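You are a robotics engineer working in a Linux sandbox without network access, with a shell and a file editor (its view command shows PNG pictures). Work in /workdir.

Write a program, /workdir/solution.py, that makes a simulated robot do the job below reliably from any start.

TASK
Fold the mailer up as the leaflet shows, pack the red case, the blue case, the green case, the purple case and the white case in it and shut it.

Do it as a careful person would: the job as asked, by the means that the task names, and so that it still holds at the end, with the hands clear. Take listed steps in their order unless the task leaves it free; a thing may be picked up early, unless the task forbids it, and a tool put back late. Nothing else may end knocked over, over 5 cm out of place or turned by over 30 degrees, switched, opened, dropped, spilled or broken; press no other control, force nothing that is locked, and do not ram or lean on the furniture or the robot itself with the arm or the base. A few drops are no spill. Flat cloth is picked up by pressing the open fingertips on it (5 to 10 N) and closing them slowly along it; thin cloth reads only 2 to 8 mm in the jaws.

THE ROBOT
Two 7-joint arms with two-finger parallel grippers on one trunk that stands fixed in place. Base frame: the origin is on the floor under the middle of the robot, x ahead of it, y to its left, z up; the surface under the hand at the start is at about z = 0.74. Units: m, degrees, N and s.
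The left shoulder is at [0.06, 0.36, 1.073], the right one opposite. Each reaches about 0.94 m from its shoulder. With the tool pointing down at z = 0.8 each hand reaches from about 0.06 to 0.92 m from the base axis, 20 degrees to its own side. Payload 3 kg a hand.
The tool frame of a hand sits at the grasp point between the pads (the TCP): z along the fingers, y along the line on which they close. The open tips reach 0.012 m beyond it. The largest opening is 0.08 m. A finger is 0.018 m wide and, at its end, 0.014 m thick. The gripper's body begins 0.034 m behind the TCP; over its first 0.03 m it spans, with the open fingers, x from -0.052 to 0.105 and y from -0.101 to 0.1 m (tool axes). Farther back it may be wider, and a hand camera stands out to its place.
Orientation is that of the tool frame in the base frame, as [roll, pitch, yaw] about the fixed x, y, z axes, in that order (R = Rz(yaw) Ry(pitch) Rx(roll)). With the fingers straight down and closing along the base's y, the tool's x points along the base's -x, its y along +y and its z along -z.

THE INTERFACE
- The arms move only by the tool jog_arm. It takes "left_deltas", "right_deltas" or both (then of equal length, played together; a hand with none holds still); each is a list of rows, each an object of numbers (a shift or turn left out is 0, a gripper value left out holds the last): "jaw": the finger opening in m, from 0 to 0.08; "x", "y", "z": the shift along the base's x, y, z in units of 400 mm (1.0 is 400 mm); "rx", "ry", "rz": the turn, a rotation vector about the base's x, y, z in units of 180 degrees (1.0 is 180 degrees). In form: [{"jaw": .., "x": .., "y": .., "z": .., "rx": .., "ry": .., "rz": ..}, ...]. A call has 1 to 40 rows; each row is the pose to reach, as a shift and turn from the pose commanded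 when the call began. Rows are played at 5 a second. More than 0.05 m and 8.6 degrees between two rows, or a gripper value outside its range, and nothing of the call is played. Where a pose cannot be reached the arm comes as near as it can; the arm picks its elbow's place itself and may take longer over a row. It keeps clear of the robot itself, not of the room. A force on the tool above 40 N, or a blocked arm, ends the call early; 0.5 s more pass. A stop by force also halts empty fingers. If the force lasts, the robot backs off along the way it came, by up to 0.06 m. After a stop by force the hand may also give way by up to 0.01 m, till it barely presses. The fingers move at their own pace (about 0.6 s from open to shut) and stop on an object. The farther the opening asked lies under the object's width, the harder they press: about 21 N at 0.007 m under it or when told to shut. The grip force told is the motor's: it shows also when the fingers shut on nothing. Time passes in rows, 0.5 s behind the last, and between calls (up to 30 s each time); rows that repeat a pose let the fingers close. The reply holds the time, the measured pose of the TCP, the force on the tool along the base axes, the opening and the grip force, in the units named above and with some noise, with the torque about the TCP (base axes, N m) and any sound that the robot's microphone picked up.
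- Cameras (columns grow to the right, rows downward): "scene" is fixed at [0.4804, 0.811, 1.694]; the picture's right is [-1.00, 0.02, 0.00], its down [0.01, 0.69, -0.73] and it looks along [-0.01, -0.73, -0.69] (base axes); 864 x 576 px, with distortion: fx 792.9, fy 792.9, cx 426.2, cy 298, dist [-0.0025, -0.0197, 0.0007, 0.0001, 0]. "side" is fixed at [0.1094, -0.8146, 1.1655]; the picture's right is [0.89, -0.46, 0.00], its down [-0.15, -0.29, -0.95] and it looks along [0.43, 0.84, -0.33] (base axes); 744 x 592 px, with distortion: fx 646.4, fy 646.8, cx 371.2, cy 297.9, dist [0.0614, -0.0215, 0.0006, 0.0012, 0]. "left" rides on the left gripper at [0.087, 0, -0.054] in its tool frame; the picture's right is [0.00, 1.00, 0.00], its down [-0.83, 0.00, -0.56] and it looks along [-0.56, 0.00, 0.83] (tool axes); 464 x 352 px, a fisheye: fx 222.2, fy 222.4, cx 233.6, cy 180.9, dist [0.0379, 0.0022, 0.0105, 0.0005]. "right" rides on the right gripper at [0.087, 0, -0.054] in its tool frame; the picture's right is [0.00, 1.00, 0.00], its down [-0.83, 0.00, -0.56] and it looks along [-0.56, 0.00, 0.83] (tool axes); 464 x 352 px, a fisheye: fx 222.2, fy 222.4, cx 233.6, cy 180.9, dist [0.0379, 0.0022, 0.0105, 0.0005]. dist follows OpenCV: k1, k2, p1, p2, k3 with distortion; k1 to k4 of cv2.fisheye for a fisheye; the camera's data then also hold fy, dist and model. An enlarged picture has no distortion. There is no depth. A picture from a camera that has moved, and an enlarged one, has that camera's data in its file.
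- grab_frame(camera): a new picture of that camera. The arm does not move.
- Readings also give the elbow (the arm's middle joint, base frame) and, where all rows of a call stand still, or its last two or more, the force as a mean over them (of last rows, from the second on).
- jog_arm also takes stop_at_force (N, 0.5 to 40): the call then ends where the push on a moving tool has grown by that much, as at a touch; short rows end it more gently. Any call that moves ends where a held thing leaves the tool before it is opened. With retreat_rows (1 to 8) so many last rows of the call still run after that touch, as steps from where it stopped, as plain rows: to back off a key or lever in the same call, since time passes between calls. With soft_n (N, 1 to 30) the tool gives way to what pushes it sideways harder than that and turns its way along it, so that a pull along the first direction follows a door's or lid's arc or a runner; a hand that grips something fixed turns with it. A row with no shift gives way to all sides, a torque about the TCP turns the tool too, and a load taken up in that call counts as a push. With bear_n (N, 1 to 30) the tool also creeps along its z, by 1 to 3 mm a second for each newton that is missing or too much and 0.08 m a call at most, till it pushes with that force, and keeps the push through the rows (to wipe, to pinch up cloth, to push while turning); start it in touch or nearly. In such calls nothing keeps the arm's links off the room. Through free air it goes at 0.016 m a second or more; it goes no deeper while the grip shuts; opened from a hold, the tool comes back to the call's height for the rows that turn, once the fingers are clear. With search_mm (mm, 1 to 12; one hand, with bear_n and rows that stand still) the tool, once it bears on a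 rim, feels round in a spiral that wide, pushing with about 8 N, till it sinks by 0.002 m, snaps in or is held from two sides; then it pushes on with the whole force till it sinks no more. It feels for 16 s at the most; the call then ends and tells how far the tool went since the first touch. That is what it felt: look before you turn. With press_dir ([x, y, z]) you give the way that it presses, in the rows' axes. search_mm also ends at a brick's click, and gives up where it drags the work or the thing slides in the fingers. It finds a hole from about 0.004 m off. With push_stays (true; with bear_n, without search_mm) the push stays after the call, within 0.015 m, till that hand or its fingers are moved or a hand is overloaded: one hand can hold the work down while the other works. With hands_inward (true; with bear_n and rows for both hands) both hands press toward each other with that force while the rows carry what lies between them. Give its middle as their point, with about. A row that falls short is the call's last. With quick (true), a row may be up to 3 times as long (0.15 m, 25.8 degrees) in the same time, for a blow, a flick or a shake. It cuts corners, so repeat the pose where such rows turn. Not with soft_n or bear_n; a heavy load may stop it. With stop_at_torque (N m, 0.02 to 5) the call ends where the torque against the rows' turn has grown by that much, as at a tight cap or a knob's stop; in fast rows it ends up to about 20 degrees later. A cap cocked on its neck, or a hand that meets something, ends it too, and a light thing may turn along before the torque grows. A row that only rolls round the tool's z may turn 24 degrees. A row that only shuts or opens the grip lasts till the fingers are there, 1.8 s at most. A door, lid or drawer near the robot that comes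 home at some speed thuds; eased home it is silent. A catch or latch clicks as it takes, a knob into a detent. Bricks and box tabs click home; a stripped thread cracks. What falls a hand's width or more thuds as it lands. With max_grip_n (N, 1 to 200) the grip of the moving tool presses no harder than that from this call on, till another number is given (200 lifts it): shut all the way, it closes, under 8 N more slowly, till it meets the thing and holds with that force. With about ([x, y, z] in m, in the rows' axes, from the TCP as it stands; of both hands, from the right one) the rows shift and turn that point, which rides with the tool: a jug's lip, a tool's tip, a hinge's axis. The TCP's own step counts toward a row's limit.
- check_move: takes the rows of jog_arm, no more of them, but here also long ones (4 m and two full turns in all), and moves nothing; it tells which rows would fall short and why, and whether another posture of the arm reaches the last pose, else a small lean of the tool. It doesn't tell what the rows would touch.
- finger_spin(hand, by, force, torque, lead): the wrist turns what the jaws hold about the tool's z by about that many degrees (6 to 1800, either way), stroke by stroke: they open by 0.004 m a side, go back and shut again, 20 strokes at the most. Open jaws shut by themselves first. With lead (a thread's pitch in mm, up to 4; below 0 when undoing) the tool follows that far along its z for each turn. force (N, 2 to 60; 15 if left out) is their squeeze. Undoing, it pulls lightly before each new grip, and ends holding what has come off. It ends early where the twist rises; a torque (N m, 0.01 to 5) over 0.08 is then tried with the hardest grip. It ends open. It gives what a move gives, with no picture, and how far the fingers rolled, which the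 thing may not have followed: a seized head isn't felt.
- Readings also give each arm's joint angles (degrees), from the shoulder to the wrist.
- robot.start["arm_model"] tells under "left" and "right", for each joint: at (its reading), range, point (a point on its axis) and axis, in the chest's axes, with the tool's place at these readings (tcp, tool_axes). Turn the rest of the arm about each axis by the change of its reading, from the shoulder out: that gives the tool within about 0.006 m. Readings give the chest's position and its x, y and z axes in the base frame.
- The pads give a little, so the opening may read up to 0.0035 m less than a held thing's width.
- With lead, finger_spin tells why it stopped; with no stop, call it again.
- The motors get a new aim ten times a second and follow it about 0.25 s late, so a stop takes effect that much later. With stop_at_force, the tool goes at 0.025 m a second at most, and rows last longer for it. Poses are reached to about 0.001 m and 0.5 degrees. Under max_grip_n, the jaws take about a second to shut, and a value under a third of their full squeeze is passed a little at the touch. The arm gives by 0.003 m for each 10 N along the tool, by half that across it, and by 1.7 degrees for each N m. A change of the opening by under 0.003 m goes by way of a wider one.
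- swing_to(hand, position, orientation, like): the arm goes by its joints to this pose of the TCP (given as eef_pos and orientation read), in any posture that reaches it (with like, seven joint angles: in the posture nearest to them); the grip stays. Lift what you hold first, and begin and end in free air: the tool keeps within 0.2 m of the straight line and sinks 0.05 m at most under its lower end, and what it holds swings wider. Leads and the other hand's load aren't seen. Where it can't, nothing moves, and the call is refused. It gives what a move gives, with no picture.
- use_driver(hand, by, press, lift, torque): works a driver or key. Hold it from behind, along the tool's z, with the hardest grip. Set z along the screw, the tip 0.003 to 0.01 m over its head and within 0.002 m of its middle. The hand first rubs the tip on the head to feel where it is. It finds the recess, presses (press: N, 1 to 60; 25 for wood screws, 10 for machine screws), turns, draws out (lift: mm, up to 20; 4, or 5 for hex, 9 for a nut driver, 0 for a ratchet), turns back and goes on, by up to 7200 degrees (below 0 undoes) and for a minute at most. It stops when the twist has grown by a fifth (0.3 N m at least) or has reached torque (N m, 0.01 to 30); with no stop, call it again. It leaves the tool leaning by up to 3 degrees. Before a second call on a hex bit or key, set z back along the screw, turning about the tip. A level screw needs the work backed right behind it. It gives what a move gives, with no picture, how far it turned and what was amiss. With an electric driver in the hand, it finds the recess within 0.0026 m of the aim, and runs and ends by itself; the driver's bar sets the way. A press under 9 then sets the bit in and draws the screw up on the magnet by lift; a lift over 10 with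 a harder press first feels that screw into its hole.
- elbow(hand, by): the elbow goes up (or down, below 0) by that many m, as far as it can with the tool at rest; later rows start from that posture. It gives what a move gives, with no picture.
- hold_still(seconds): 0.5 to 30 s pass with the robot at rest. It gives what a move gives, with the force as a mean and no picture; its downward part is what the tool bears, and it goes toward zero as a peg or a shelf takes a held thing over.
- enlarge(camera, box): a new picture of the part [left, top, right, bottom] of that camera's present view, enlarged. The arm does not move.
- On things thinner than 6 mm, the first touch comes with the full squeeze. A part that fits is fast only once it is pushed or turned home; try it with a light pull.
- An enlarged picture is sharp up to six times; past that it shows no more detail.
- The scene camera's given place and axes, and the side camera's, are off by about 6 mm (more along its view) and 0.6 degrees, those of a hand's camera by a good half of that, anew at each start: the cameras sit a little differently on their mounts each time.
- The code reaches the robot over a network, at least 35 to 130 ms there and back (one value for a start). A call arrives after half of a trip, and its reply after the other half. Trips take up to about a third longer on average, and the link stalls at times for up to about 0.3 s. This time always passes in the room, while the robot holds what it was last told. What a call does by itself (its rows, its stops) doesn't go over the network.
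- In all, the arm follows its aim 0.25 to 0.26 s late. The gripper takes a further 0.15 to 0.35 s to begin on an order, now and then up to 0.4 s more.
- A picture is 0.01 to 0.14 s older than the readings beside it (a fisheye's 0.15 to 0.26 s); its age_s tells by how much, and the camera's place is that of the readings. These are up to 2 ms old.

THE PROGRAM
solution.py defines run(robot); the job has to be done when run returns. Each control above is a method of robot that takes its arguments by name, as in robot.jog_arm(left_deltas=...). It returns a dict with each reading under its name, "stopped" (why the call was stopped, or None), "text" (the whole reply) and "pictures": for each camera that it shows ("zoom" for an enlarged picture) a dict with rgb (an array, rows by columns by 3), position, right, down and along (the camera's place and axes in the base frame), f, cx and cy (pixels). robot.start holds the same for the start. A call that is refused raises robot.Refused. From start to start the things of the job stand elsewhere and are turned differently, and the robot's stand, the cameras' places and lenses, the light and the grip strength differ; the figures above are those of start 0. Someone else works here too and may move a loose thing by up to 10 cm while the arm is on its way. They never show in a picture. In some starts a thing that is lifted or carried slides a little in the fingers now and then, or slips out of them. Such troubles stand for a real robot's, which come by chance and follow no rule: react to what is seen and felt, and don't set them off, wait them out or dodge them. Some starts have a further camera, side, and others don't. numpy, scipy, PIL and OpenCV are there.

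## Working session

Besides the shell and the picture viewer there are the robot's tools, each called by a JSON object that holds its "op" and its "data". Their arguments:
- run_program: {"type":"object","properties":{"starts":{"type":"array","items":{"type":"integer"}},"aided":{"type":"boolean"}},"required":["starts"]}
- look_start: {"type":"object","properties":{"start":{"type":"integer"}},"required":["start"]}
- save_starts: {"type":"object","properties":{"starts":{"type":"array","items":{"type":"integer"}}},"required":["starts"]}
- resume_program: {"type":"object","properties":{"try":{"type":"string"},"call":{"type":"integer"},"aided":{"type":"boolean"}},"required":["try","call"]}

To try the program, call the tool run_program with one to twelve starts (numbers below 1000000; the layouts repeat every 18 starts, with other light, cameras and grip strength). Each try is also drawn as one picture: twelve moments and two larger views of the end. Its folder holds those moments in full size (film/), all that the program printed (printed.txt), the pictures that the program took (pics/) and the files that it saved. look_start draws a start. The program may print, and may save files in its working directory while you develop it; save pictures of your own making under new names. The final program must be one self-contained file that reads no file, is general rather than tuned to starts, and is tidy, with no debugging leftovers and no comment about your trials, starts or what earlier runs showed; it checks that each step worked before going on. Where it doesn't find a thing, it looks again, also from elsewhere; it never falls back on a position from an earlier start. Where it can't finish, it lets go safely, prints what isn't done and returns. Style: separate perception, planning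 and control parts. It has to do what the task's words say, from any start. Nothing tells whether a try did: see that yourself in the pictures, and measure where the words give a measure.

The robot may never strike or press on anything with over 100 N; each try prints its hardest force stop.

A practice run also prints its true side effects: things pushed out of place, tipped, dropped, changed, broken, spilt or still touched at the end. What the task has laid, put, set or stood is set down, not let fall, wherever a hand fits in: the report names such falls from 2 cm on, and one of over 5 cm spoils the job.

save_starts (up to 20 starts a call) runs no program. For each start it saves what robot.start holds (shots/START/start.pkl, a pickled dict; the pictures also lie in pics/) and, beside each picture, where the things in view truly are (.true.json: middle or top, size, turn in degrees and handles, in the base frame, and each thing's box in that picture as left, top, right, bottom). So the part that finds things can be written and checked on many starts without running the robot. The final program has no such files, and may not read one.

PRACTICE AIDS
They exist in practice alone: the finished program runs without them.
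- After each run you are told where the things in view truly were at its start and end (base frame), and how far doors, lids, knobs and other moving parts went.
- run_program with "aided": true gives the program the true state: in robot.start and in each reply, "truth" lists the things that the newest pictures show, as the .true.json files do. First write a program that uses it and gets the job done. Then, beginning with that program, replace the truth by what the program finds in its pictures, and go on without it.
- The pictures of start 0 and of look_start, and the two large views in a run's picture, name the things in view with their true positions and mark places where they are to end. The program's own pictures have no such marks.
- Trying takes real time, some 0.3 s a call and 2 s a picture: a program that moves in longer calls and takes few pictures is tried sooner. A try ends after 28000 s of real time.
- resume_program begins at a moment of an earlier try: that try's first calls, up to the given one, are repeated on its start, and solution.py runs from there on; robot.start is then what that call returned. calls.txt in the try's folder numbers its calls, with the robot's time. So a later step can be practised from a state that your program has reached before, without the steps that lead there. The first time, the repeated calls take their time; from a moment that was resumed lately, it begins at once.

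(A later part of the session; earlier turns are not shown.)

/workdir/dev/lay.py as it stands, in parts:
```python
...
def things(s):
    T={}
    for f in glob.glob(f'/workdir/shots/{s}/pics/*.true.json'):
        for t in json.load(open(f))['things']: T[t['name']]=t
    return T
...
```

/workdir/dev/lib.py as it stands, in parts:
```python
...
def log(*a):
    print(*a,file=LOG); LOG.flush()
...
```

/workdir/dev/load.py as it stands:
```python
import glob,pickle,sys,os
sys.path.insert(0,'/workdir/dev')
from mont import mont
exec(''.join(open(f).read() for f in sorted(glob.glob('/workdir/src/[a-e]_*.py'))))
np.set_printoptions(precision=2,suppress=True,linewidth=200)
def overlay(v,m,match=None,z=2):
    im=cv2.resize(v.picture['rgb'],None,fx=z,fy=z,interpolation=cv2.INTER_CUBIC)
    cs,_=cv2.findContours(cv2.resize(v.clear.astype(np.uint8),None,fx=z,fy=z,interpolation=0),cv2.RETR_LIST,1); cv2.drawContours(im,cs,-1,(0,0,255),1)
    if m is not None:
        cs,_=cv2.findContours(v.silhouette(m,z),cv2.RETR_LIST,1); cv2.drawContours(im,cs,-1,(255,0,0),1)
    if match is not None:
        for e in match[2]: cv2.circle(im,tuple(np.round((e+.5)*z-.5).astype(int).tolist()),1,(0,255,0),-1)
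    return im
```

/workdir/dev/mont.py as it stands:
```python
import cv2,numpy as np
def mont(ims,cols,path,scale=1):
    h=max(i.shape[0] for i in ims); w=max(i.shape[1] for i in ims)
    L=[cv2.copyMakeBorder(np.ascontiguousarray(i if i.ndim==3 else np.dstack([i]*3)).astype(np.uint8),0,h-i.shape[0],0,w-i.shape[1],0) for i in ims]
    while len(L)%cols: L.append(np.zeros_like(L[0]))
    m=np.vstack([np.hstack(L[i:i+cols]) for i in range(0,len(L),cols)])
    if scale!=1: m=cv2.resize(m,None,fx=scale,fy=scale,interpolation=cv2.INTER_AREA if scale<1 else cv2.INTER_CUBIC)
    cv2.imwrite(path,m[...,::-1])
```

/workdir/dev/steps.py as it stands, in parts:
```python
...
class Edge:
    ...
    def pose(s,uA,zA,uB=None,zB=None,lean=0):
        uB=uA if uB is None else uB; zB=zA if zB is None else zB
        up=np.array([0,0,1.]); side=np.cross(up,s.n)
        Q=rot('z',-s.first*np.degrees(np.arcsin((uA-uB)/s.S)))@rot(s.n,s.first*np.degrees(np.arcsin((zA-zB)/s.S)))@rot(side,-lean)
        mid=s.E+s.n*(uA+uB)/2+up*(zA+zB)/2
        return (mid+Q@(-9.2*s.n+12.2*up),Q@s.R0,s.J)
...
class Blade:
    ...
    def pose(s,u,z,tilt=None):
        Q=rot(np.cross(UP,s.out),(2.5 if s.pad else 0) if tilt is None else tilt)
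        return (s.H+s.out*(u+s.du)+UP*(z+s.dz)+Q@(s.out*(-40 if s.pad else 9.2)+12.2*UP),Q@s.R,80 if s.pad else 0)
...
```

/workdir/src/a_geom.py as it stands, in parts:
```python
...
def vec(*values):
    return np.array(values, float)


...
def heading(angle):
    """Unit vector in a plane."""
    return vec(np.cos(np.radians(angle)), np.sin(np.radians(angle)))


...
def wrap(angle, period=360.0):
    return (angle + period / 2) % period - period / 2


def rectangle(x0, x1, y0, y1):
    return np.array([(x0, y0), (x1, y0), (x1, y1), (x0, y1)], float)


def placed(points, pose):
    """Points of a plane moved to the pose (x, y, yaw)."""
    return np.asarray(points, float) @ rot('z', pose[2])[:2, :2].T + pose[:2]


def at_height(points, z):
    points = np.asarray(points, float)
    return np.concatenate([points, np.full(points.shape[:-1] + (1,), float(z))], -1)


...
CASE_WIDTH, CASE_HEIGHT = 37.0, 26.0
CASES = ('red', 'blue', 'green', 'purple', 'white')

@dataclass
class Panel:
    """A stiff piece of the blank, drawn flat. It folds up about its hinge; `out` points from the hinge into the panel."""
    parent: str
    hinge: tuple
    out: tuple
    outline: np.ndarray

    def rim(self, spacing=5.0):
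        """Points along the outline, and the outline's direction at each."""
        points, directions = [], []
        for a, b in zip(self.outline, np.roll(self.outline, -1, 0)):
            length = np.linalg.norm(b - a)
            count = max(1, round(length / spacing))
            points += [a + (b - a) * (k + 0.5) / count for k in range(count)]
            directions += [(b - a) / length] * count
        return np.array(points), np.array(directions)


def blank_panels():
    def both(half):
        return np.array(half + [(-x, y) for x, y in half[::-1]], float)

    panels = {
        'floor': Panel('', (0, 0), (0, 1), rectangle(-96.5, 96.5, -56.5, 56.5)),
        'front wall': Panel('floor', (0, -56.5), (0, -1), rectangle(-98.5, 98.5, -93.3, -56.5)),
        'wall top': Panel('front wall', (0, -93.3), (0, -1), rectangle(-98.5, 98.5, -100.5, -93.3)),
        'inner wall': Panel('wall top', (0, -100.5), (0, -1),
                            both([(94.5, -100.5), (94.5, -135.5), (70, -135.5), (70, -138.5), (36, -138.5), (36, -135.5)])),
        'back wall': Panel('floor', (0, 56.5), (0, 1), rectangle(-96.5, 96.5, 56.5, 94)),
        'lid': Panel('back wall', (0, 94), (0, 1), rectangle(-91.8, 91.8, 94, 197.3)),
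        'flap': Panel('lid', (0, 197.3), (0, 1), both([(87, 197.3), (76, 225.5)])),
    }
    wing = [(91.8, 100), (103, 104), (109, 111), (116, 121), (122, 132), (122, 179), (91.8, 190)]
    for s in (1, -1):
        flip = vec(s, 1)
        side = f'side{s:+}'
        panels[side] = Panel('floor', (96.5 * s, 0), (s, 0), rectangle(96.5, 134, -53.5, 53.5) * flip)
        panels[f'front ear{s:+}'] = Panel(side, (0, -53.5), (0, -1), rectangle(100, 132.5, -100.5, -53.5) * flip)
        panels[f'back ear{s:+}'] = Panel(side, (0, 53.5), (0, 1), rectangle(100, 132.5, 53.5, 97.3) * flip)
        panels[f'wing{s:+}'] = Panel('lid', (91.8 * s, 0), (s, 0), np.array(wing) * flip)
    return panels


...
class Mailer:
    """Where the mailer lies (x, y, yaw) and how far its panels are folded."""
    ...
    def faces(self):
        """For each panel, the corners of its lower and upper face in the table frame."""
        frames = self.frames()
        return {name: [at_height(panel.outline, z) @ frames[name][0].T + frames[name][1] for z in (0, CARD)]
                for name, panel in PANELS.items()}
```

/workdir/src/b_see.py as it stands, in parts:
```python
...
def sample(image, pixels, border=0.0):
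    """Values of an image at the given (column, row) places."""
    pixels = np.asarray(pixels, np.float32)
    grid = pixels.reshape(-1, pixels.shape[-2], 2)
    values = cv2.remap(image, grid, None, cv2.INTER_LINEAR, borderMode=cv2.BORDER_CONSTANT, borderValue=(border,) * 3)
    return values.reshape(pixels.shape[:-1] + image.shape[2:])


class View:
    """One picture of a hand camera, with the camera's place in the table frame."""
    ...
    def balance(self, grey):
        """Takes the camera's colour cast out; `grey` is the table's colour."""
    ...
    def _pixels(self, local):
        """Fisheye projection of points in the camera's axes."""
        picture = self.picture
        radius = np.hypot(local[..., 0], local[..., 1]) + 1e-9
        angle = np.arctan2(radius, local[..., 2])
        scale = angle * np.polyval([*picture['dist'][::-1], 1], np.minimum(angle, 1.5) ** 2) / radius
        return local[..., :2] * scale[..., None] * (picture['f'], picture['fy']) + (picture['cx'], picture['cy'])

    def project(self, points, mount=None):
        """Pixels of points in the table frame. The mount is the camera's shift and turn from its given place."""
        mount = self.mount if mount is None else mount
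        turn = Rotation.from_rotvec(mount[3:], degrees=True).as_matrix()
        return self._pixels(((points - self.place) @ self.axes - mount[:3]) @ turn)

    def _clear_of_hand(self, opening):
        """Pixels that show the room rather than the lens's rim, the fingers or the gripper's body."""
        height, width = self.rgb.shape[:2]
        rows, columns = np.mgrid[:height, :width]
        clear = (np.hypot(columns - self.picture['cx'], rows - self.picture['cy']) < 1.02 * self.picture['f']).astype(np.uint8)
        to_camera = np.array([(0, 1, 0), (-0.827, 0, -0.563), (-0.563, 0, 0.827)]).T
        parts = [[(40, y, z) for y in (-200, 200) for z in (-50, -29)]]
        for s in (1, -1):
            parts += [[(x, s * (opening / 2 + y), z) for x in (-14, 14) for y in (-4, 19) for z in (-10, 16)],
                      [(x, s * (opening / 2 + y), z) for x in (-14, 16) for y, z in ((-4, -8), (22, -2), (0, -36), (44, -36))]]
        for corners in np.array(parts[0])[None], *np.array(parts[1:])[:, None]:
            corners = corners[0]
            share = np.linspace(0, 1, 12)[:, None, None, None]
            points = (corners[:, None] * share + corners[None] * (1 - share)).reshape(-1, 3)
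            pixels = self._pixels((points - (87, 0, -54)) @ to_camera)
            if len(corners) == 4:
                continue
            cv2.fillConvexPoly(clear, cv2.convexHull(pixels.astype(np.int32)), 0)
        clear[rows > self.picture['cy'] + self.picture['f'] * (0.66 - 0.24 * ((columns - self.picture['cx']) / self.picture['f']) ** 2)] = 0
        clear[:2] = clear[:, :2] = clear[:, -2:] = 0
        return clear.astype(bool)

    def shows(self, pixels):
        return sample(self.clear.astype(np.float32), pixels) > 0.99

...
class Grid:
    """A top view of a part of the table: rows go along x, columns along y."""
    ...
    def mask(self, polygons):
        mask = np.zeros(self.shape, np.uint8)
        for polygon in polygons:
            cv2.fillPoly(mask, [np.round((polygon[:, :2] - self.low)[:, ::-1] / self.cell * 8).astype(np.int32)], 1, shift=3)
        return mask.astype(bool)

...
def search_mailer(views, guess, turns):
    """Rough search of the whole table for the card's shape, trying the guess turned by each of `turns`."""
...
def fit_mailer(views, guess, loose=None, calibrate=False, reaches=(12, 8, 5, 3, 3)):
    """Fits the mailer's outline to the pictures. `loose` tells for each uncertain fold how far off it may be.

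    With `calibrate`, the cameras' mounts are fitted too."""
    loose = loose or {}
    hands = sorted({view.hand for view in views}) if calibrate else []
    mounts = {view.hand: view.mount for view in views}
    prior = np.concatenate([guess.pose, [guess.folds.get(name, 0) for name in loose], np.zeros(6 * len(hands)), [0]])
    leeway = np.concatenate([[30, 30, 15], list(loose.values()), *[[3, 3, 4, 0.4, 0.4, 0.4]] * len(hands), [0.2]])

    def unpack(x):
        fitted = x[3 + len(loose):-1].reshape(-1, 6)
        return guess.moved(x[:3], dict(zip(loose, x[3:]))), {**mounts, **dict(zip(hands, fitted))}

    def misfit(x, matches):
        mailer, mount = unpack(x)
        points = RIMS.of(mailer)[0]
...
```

View /workdir/v/m.png

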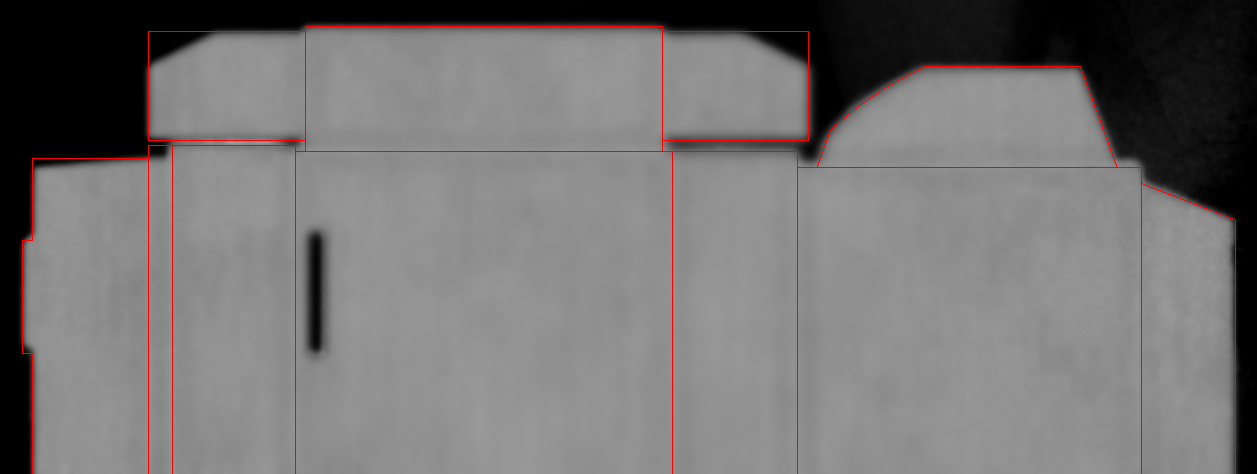

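```bash
cd /workdir/src; python3 - <<'EOF'
s=open('a_geom.py').read()
s=s.replace("rectangle(-98.5, 98.5, -100.5, -93.3)","rectangle(-94.5, 94.5, -100.5, -93.3)")
s=s.replace("(94.5, -135.5)","(92, -135.5)").replace("rectangle(-91.8, 91.8, 94, 197.3)","rectangle(-93.5, 93.5, 94, 197.3)").replace("[(87, 197.3), (76, 225.5)]","[(88, 197.3), (76.5, 225.3)]")
s=s.replace("""    wing = [(91.8, 100), (103, 104), (109, 111), (116, 121), (122, 132), (122, 179), (91.8, 190)]
""","""    front_ear = [(100, -53.5), (132.4, -53.5), (132.4, -81), (122.5, -100.7), (100, -100.7)]
    back_ear = [(100, 53.5), (132, 53.5), (132, 78), (122.5, 97.4), (100, 97.4)]
    wing = [(93.5, 100), (102.5, 104), (109, 111), (116, 121), (122, 132), (122, 179), (93.5, 190)]
""")
s=s.replace("rectangle(100, 132.5, -100.5, -53.5) * flip","front_ear * flip").replace("rectangle(100, 132.5, 53.5, 97.3) * flip","back_ear * flip").replace("np.array(wing) * flip","wing * flip")
open('a_geom.py','w').write(s)
s=open('b_see.py').read()
a=s.index("        height, width = self.rgb.shape[:2]\n"); b=s.index("    def shows(")
s=s[:a]+'''        rows, columns = np.indices(self.rgb.shape[:2])
        right, down = (columns - self.picture['cx']) / self.picture['f'], (rows - self.picture['cy']) / self.picture['f']
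        clear = ((np.hypot(right, down) < 1.02) & (down < 0.66 - 0.24 * right ** 2)).astype(np.uint8)
        to_camera = np.array([(0, 1, 0), (-0.827, 0, -0.563), (-0.563, 0, 0.827)]).T
        share = np.linspace(0, 1, 12)[:, None, None, None]
        for s in (1, -1):
            for section in [(-2, 14), (17, 14), (-2, -10), (19, -10)], [(-2, -8), (20, -4), (0, -36), (42, -36)]:
                corners = np.array([(x, s * (opening / 2 + y), z) for x in (-12, 12) for y, z in section])
                points = (corners[:, None] * share + corners[None] * (1 - share)).reshape(-1, 3)
                pixels = self._pixels((points - (87, 0, -54)) @ to_camera)
                cv2.fillConvexPoly(clear, cv2.convexHull(pixels.astype(np.int32)), 0)
        return ndimage.binary_erosion(clear, iterations=3)

'''+s[b:]
s=s.replace("np.zeros(6 * len(hands)), [0]])","np.zeros(6 * len(hands)), [-0.3]])").replace("[[3, 3, 4, 0.4, 0.4, 0.4]] * len(hands), [0.2]]","[[3.5, 3.5, 4, 0.35, 0.35, 0.35]] * len(hands), [0.1]]")
s+='''

@dataclass
class Case:
    name: str
    pose: np.ndarray        # x, y and the yaw of one of its sides
    merit: float = 0.0

    def outline(self):
        half = CASE_WIDTH / 2
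        return placed(rectangle(-half, half, -half, half), self.pose)


def case_tint(view, name):
    """Pixels of a coloured case's hue."""
    red, green, blue = np.moveaxis(view.colour + 4, -1, 0)
    return {'red': (red > 1.8 * green) & (red > 1.6 * blue) & (blue > 0.75 * green),
            'blue': (blue > 1.45 * green) & (blue > 1.5 * red) & (green > 0.85 * red),
            'green': (green > 1.45 * red) & (green > 1.2 * blue),
            'purple': (blue > 1.4 * green) & (red > 1.2 * green) & (blue > red)}[name]


def case_candidates(view, name, centre, reach, top, count=4):
    """Places within reach of a centre where a patch of a case's size and colour stands out at the height `top`."""
    grid = Grid(centre - reach - 50, centre + reach + 50, 2.0)
    pixels = view.project(at_height(grid.points, top))
    if name == 'white':
        image = np.log(sample(view.colour.min(2), pixels) + 10)
    else:
        image = sample(case_tint(view, name).astype(np.float32), pixels)
    middle, around = cv2.blur(image, (11, 11)), cv2.blur(image, (5, 5))
    if name == 'white':
        pale = sample((abs(view.brown) < 0.15).astype(np.float32), pixels)
        ring = np.sort([np.roll(around, np.round(15 * heading(a)).astype(int), (0, 1)) for a in range(0, 360, 30)], 0)
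        score = 4 * np.minimum(middle - ring[-4], 0.4) * cv2.blur(pale, (11, 11)) ** 3
    else:
        score = middle - np.mean([np.roll(around, np.round(21 * heading(a)).astype(int), (0, 1)) for a in range(0, 360, 30)], 0)
        score = cv2.blur(score, (7, 7))
    score *= view.shows(pixels) & (np.linalg.norm(grid.points - centre, axis=-1) < reach)
    peaks = (score == ndimage.maximum_filter(score, 21)) & (score > 0.2)
    return grid.points[peaks][np.argsort(-score[peaks])[:count]]


def measure_case(view, name, centre, top):
    """Finds the ring and the square of a case's top near a place. The merit tells how clearly both show."""
    grid = Grid(centre - 50, centre + 50, 0.5)
    pixels = view.project(at_height(grid.points, top))
    patch = sample(view.colour, pixels)
    red, green, blue = np.moveaxis(patch, -1, 0)
    gold = (red - blue) if name == 'white' else red if name == 'green' else green
    radius = np.hypot(*np.mgrid[-22:23, -22:23]) / 2
    blur = 0.8 * np.linalg.norm(vec(*centre, top) - view.place) / view.picture['f'] + 0.5
    template = np.exp(-0.5 * ((radius - 5.6) / blur) ** 2).astype(np.float32)
    ring = np.pad(cv2.matchTemplate(np.ascontiguousarray(gold), template, cv2.TM_CCOEFF_NORMED), 22)
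    ring *= (np.linalg.norm(grid.points - centre, axis=-1) < 22) & view.shows(pixels)
    centre = grid.points[np.unravel_index(ring.argmax(), grid.shape)]

    yaws, offsets = np.arange(-45, 45), np.arange(14, 22.1, 0.5)
    side = np.stack(np.meshgrid(offsets, np.arange(-13, 14), indexing='ij'), -1)
    points = np.array([[placed(side, (*centre, yaw + quarter)) for quarter in (0, 90, 180, 270)] for yaw in yaws])
    profile = sample(np.log(patch + 10), (points - grid.low)[..., ::-1] / grid.cell).mean(3)
    steps = np.linalg.norm(profile[:, :, 3:] - profile[:, :, :-3], axis=-1).max(2)
    strength = ndimage.gaussian_filter1d(np.sqrt(steps).sum(1), 2, mode='wrap')
    square = min(1.0, 4 * (1 - strength.min() / (strength.max() + 1e-9)))
    return Case(name, vec(*centre, yaws[strength.argmax()]), ring.max() * square)


def find_case(views, name, centre, reach, top=CASE_HEIGHT):
    """The named case within reach of a place, as the best placed of the views shows it, or None."""
    found = [(view, measure_case(view, name, place, top)) for view in views
             for place in case_candidates(view, name, centre, reach, top)]
    found = [(view, case) for view, case in found if case.merit > 0.45]

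    def trust(view, case):
        agreeing = sum(other.merit for _, other in found if np.linalg.norm(other.pose[:2] - case.pose[:2]) < 5)
        return agreeing + case.merit * 300 / np.linalg.norm(vec(*case.pose[:2], top) - view.place)

    return max(found, key=lambda pair: trust(*pair))[1] if found else None


@dataclass
class Table:
    grid: Grid
    free: np.ndarray        # cells of bare table, or under the mailer or a case
    edge: np.ndarray        # a point of the near edge, and the bearing from there into the table

    def depth(self, points):
        """How far points lie behind the near edge."""
        return (points - self.edge[:2]) @ heading(self.edge[2])


def map_table(views, mailer, cases):
    """Finds the bare table as the smooth grey region round the mailer, and its near edge."""
    grid = Grid((200, -600), (1100, 600), 3.0)
    blank = grid.mask([faces[0] for faces in mailer.faces().values()])
    away = ndimage.distance_transform_edt(~blank) * grid.cell
    seeds = (away > 9) & (away < 40) & (grid.points[..., 0] > mailer.pose[0])
    free = np.zeros(grid.shape, bool)
    for view in views:
        shade = np.log(cv2.GaussianBlur(view.colour, (0, 0), 0.8) + 10)
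        slope = np.hypot(*np.gradient(shade.mean(2)))
        labels, count = ndimage.label(ndimage.binary_opening((slope < 0.035) & (np.ptp(shade, axis=2) < 0.17) & view.clear))
        pixels = view.project(at_height(grid.points, 0))
        regions = ndimage.map_coordinates(labels, np.moveaxis(pixels[..., ::-1], -1, 0), order=0)
        seeded = np.bincount(regions[seeds], minlength=count + 1) > 40
        free |= seeded[regions] & (regions > 0)

    columns = np.flatnonzero(free.sum(0) > 5)
    if not len(columns):
        return None
    nearest = grid.points[free[:, columns].argmax(0), columns]

    def support(angle):
        depths = nearest @ heading(angle)
        votes = (abs(depths[:, None] - depths) < 4).sum(1) - (depths < depths[:, None] - 15).sum(1)
        return votes.max(), -abs(angle), depths[votes.argmax()], angle

    votes, _, depth, angle = max(support(angle) for angle in np.arange(-12, 12.1, 0.5))
    if votes < 30:
        return None
    table = Table(grid, free, vec(*heading(angle) * (depth - 5), angle))
    loose = blank | grid.mask([case.outline() for case in cases])
    free |= ndimage.distance_transform_edt(~loose) * grid.cell < 8
    table.free = ndimage.binary_closing(free, iterations=5) & (table.depth(grid.points) > 0)
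    return table
'''
open('b_see.py','w').write(s)
EOF
cd ../dev; cat > t3.py <<'EOF'
from load import *
from lay import things
ims=[]
for s in (0,2,3,7,13,15):
    D=pickle.load(open(f'../runs/053_start{s}/data.pkl','rb')); t0=time.process_time()
    V=[View(d['cam'],d['pic'],80,np.zeros(6)) for d in D if d['cam']!='scene' and d['tag']!='turned']
    for v in V[2:]: v.balance(V[v.hand=='right'].grey)
    T=things(s); m=T['mailer']; M=np.array([m['centre'][0]*1000,m['centre'][1]*1000,m['yaw']])
    g=search_mailer(V[:2],Mailer(vec(600,0,0)),range(-180,180,6))
    f=fit_mailer(V,fit_mailer(V[:2],g).mailer,calibrate=True); t1=time.process_time()
    o=f'{s} {f.mailer.pose-M} {f.matched:.2f}'; C=[]
    for n in CASES:
        c=find_case(V[:4],n,f.mailer.pose[:2],450); t=T[n+' case']
        if c is None: o+=f' {n} none'; continue
        e=c.pose-(t['centre'][0]*1000,t['centre'][1]*1000,t['yaw']); e[2]=wrap(e[2],90); o+=f' {n[0]}{e.round(1)} {c.merit:.2f}'; C.append(c)
    t2=time.process_time(); tb=map_table(V[:4],f.mailer,C); print(o,tb.edge,'t %.1f %.1f'%(t2-t1,time.process_time()-t2))
    v=V[1]; im=sample(v.picture['rgb'],v.project(at_height(tb.grid.points,0))); v=V[0]; im[:,200:]=sample(v.picture['rgb'],v.project(at_height(tb.grid.points,0)))[:,200:]
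    cv2.drawContours(im,cv2.findContours(tb.free.astype(np.uint8),cv2.RETR_LIST,1)[0],-1,(255,0,0),1); ims.append(im)
mont(ims,3,'../v/m.png')
EOF
python3 t3.py
```

```text
0 [-1.08  0.63 -0.25] 0.98 r[0.4 0.6 0. ] 0.88 b[-0.6  0.6 -2. ] 0.89 g[-0.1  0.6 -1. ] 0.90 p[-1.1 -0.4  0. ] 0.86 w[-0.1 -0.4  1. ] 0.80 [351.   0.   0.] t 3.4 0.3
2 [ 0.61  0.52 -0.57] 0.96 r[ 1.6  0.  -1. ] 0.86 b[ 2.1  0.  -1. ] 0.78 g[ 1.1 -1.   0. ] 0.89 p[-0.4  1.   0. ] 0.86 w[-356.4 -226.5   37. ] 0.57 [351.   0.   0.] t 3.3 0.3
3 [-0.84 -0.28 -0.41] 0.96 r[-0.3  0.2  0. ] 0.86 b[ 0.7 -0.8  2. ] 0.87 g[0.2 0.2 0. ] 0.89 p[ 0.2 -0.8  0. ] 0.83 w[-444.8  364.7  -34. ] 0.49 [351.   0.   0.] t 3.2 0.3
7 [-0.36  0.52 -0.34] 0.97 r[1.6 0.  0. ] 0.85 b[ 1.6 -1.   0. ] 0.83 g[ 1.1 -0.5  1. ] 0.89 p[1.1 0.5 0. ] 0.85 w[-176.4  339.5  -19. ] 0.49 [501.   0.   0.] t 3.2 0.3
13 [-0.48 -0.28 -0.11] 1.00 r[-1.  -0.3  1. ] 0.88 b[0.  0.7 0. ] 0.82 g[-0.5 -0.3  0. ] 0.87 p[ 0.5  0.2 -1. ] 0.88 w[-240.5  271.7    3. ] 0.45 [501.   0.   0.] t 3.3 0.4
15 [-0.93 -1.58  0.6 ] 0.97 r[-0.4 -0.6  0. ] 0.87 b[-1.4 -1.6  0. ] 0.82 g[-0.9 -0.1 -1. ] 0.89 p[ 0.1 -0.6  2. ] 0.86 w[ 0.6 -0.6  1. ] 0.88 [351.04   3.06   0.5 ] t 3.6 0.3
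```

View /workdir/v/m.png

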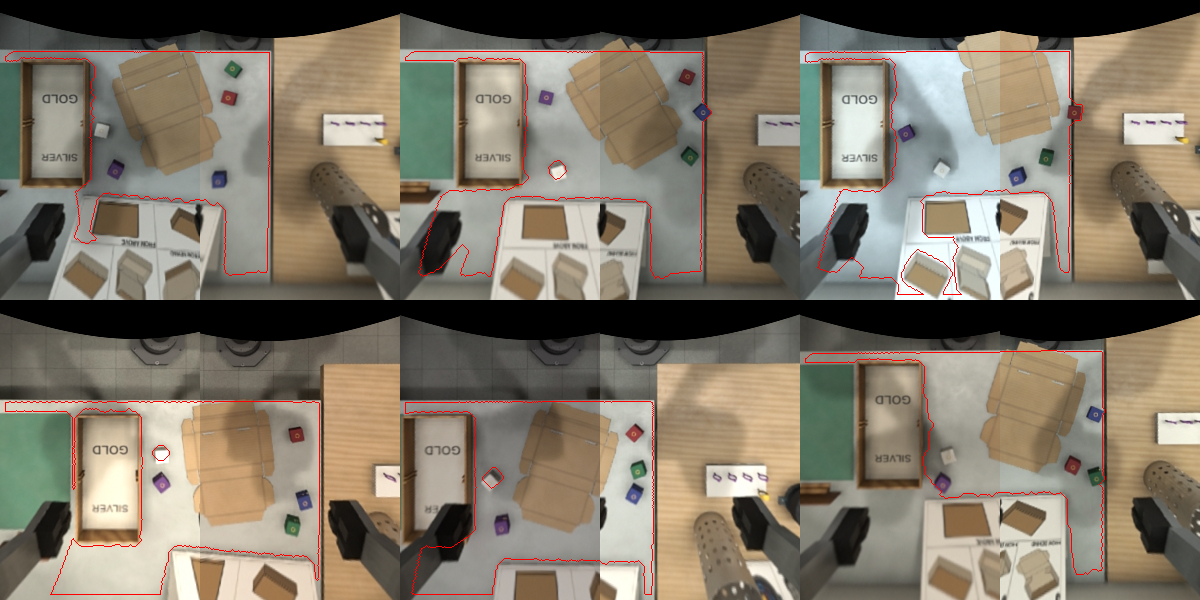

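```bash
cd /workdir/dev; cat > t4.py <<'EOF'
from load import *
from lay import things
ims=[]
for s in (0,2,3,7,13,15):
    D=pickle.load(open(f'../runs/053_start{s}/data.pkl','rb')); t0=time.process_time()
    V=[View(d['cam'],d['pic'],80,np.zeros(6)) for d in D if d['cam']!='scene' and d['tag']!='turned']
    for v in V[2:]: v.balance(V[v.hand=='right'].grey)
    T=things(s); g=search_mailer(V[:2],Mailer(vec(600,0,0)),range(-180,180,6))
    f=fit_mailer(V,fit_mailer(V[:2],g).mailer,calibrate=True); c=np.array(T['white case']['centre'][:2])*1000; o=f'{s} '
    for v in V[:4]:
        k=case_candidates(v,'white',f.mailer.pose[:2],450,26,100); d=np.linalg.norm(k-c,axis=1)
        o+=f' rank {d.argmin()}/{len(d)} d {d.min():.0f} m {measure_case(v,"white",c,26).merit:.2f} |'
        gr=Grid(c-50,c+50,.7); ims.append(sample(v.picture['rgb'],v.project(at_height(gr.points,26))))
    print(o)
mont(ims,8,'../v/m.png')
EOF
python3 t4.py
```

```text
0  rank 35/79 d 1 m 0.80 | rank 37/74 d 1 m 0.82 | rank 8/24 d 75 m 0.00 | rank 44/63 d 11 m 0.89 |
2  rank 4/24 d 7 m 0.79 | rank 6/24 d 9 m 0.82 | rank 18/19 d 90 m 0.00 | rank 14/35 d 8 m 0.88 |
3  rank 6/22 d 3 m 0.79 | rank 12/18 d 9 m 0.80 | rank 20/29 d 184 m 0.00 | rank 30/38 d 5 m 0.72 |
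7  rank 61/100 d 6 m 0.80 | rank 30/49 d 6 m 0.67 | rank 18/25 d 55 m 0.00 | rank 16/38 d 11 m 0.88 |
13  rank 9/37 d 4 m 0.68 | rank 23/49 d 9 m 0.73 | rank 19/34 d 80 m 0.00 | rank 18/36 d 9 m 0.88 |
15  rank 0/27 d 8 m 0.79 | rank 17/24 d 7 m 0.80 | rank 21/25 d 99 m 0.00 | rank 1/21 d 5 m 0.87 |
```

View /workdir/v/m.png

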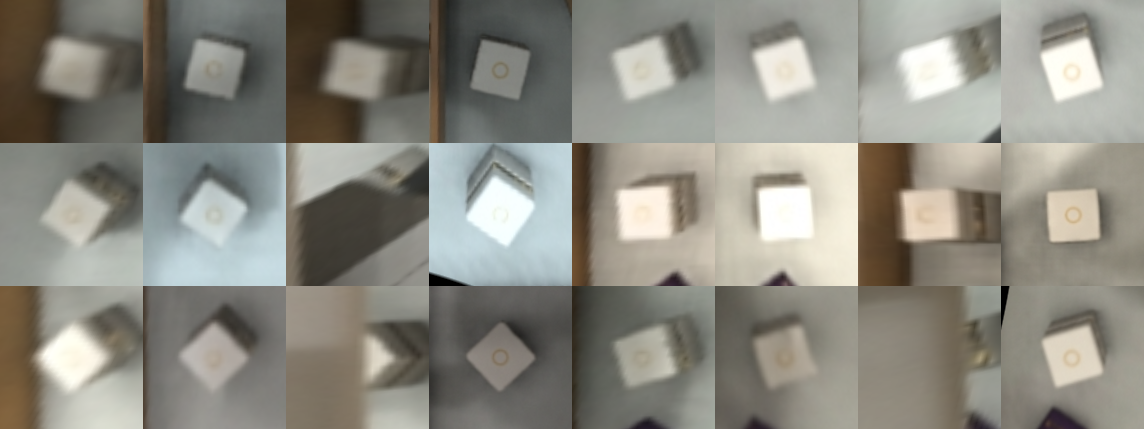

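```bash
cd /workdir/src; python3 - <<'EOF'
s=open('b_see.py').read()
a=s.index("def case_tint("); b=s.index("@dataclass\nclass Table")
s=s[:a]+'''def has_tint(colour, name):
    """Pixels of the named case's hue."""
    red, green, blue = np.moveaxis(colour + 4, -1, 0)
    if name == 'red':
        return (red > 1.7 * green) & (red > 1.5 * blue) & (blue > 0.75 * green)
    if name == 'blue':
        return (blue > 1.4 * green) & (blue > 1.45 * red) & (green > 0.85 * red)
    if name == 'green':
        return (green > 1.4 * red) & (green > 1.15 * blue)
    if name == 'purple':
        return (blue > 1.35 * green) & (red > 1.18 * green) & (blue > red)
    return (np.ptp(colour, axis=-1) < 0.22 * green) & (green > 45)


class TopView:
    """A picture redrawn from above at the height of the cases' tops."""

    def __init__(self, view, grid, top):
        pixels = view.project(at_height(grid.points, top))
        self.grid, self.colour, self.shown = grid, sample(view.colour, pixels), view.shows(pixels)
        rays = at_height(grid.points, top) - view.place
        self.grain = (rays ** 2).sum(-1) / abs(rays[..., 2]) / view.picture['f']

    def ring_score(self, name):
        """How well each cell matches the gold ring in the middle of the named case's top."""
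        red, green, blue = np.moveaxis(self.colour, -1, 0)
        gold = np.ascontiguousarray({'white': red - blue, 'green': red}.get(name, green))
        half, span = round(11 / self.grid.cell), round(28 / self.grid.cell) | 1
        radius = np.hypot(*np.mgrid[-half:half + 1, -half:half + 1]) * self.grid.cell
        blur = 0.5 + 0.8 * min(self.grain[self.shown].mean(), 1.8) if self.shown.any() else 1
        template = np.exp(-0.5 * ((radius - 5.6) / blur) ** 2).astype(np.float32)
        match = np.pad(cv2.matchTemplate(gold, template, cv2.TM_CCOEFF_NORMED), half)
        tinted = cv2.blur((has_tint(self.colour, name) & self.shown).astype(np.float32), (span, span))
        return np.clip(match, 0, 1) * np.clip(2.5 * tinted - 0.4, 0, 1) * self.shown

    def square(self, centre):
        """The yaw of a case's top round a centre, and how clearly its sides show (0 to 1)."""
        yaws = np.arange(-45, 45)
        side = np.stack(np.meshgrid(np.arange(14, 22.1, 0.5), np.arange(-13, 14), indexing='ij'), -1)
        points = np.array([[placed(side, (*centre, yaw + quarter)) for quarter in (0, 90, 180, 270)] for yaw in yaws])
        profile = sample(np.log(self.colour + 10), (points - self.grid.low)[..., ::-1] / self.grid.cell).mean(3)
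        steps = np.linalg.norm(profile[:, :, 3:] - profile[:, :, :-3], axis=-1).max(2)
        strength = ndimage.gaussian_filter1d(np.sqrt(steps).sum(1), 2, mode='wrap')
        return yaws[strength.argmax()], min(1.0, 4 * (1 - strength.min() / (strength.max() + 1e-9)))


def measure_case(view, name, place, top):
    """The case near a place in one picture, and the picture's grain there in mm."""
    above = TopView(view, Grid(place - 36, place + 36, 0.5), top)
    score = above.ring_score(name) * (np.linalg.norm(above.grid.points - place, axis=-1) < 10)
    centre = above.grid.points[np.unravel_index(score.argmax(), score.shape)] if score.any() else place
    yaw, clearness = above.square(centre)
    return Case(name, vec(*centre, yaw), score.max() * clearness), above.grain.mean()


def find_cases(views, names, centre, reach, top=CASE_HEIGHT):
    """Those of the named cases that show within reach of a place."""
    grid = Grid(centre - reach - 20, centre + reach + 20, 1.25)
    tops = [TopView(view, grid, top) for view in views]
    found = {}
    for name in names:
        votes = sum(ndimage.maximum_filter(above.ring_score(name), 3) ** 4 for above in tops)
        votes = ndimage.gaussian_filter(votes, 1)
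        peaks = (votes == ndimage.maximum_filter(votes, 25)) & (votes > 0.03)
        best = 0.0
        for place in grid.points[peaks][np.argsort(-votes[peaks])[:3]]:
            sightings = [pair for pair in (measure_case(view, name, place, top) for view in views) if pair[0].merit > 0.58]
            trust = sum(case.merit ** 2 for case, _ in sightings)
            if trust > best:
                best, found[name] = trust, max(sightings, key=lambda pair: pair[0].merit ** 2 / pair[1])[0]
    return found


'''+s[b:]
s=s.replace("heading(angle) * (depth - 5)","heading(angle) * (depth - 6)")
open('b_see.py','w').write(s)
EOF
cd ../dev; sed -i 's/    for n in CASES:/    F=find_cases(V[:4],CASES,f.mailer.pose[:2]+(60,0),vec(290,400))\n    for n in CASES:/; s/c=find_case(V\[:4\],n,f.mailer.pose\[:2\],450)/c=F.get(n)/' t3.py; python3 t3.py
cat > t5.py <<'EOF'
from load import *
from lay import things
for s in (0,2,3,7,13,15):
    D=pickle.load(open(f'../runs/053_start{s}/data.pkl','rb')); T=things(s)
    for d in D:
        if d['cam']=='scene' or d['tag']=='turned': continue
        v=View(d['cam'],d['pic'],80,np.zeros(6)); F=find_cases([v],CASES,vec(620,0),vec(290,400)); o=f"{s} {d['tag']} {d['cam']} "
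        for n,c in F.items():
            e=np.linalg.norm(c.pose[:2]-np.array(T[n+' case']['centre'][:2])*1000); o+=f' {n[0]}{c.merit:.2f}'+(f'!!{e:.0f}' if e>20 else '')
        print(o)
EOF
python3 t5.py
```

```text
0 [-1.08  0.63 -0.25] 0.98 r[0.4 0.9 0. ] 0.88 b[-0.6  0.4 -2. ] 0.88 g[-0.1  0.4 -1. ] 0.90 p[-1.3 -0.1  0. ] 0.84 w[-1.1 -0.4  0. ] 0.89 [350.   0.   0.] t 2.7 0.3
2 [ 0.61  0.52 -0.57] 0.96 r[1.4 0.3 0. ] 0.87 b[ 2.1  0.  -1. ] 0.78 g[ 1.1 -0.7  0. ] 0.88 p[-0.6  1.3  0. ] 0.86 w[ 0.4 -0.5  0. ] 0.89 [350.   0.   0.] t 2.4 0.3
3 [-0.84 -0.28 -0.41] 0.96 r[-0.3  0.5  0. ] 0.86 b[-1.6  0.2  1. ] 0.87 g[-0.6  0.5 -1. ] 0.89 p[ 0.2 -0.8  0. ] 0.83 w[ 0.9 -0.5  1. ] 0.79 [350.   0.   0.] t 2.6 0.3
7 [-0.36  0.52 -0.34] 0.97 r[1.6 0.  0. ] 0.85 b[ 1.6 -0.7  0. ] 0.82 g[ 1.1 -0.5  1. ] 0.87 p[0.9 0.5 0. ] 0.84 w[ 0.1  0.5 -1. ] 0.88 [500.   0.   0.] t 2.5 0.4
13 [-0.48 -0.28 -0.11] 1.00 r[-1.  -0.5  1. ] 0.87 b[-0.2  0.5  0. ] 0.81 g[-0.2 -0.3  0. ] 0.87 p[ 0.3 -0.  -1. ] 0.86 w[-0.5 -0.3  0. ] 0.89 [500.   0.   0.] t 2.5 0.3
15 [-0.93 -1.58  0.6 ] 0.97 r[-0.2 -0.6  0. ] 0.85 b[-1.4 -1.8  0. ] 0.82 g[-1.2 -0.3 -2. ] 0.86 p[-0.2 -0.3  2. ] 0.85 w[ 0.3 -0.8  1. ] 0.89 [350.04   3.05   0.5 ] t 3.1 0.3
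0 survey left  r0.90 b0.89 g0.89 w0.74
0 survey right  r0.88 b0.90 g0.88 p0.89 w0.82
0 slab left  r0.88 b0.89 g0.90 w0.63!!407
0 slab right  p0.84 w0.89
0 low left  r0.88 b0.69 g0.86 w0.62!!43
0 low right  p0.77 w0.83
2 survey left  r0.86 b0.87 g0.87 p0.88 w0.76
2 survey right  g0.66 p0.90 w0.81
2 slab left  r0.87 b0.78 g0.87 w0.72!!424
2 slab right  p0.90 w0.90
2 low left  r0.78 g0.76
2 low right  p0.91 w0.73
3 survey left  r0.88 b0.86 g0.89 p0.81 w0.74
3 survey right  r0.87 b0.86 g0.82 p0.83 w0.79
3 slab left  r0.84 b0.87 g0.87 w0.64!!162
3 slab right  b0.86 w0.73
3 low left  r0.87 g0.74 w0.64!!269
3 low right  r0.70 w0.63!!89
7 survey left  r0.86 b0.88 g0.85 p0.83 w0.78
7 survey right  r0.74 p0.84 w0.71!!187
7 slab left  r0.87 b0.84 g0.88 w0.73!!511
7 slab right  p0.85 w0.88
7 low left  r0.79 g0.76 w0.59!!353
7 low right  w0.87
13 survey left  r0.86 b0.87 g0.84 p0.67 w0.61!!43
13 survey right  r0.86 b0.80 g0.82 p0.85 w0.72
13 slab left  r0.84 b0.78 g0.84 w0.64!!486
13 slab right  p0.87 w0.89
13 low left  r0.76 g0.70 p0.60!!20 w0.60!!435
13 low right  p0.84 w0.59!!314
15 survey left  r0.86 b0.84 g0.85 p0.82 w0.76
15 survey right  r0.78 b0.66 p0.85 w0.80
15 slab left  r0.83 b0.81 g0.86
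15 slab right  w0.90
15 low left  r0.77 b0.80 g0.75
15 low right  w0.67!!96
```

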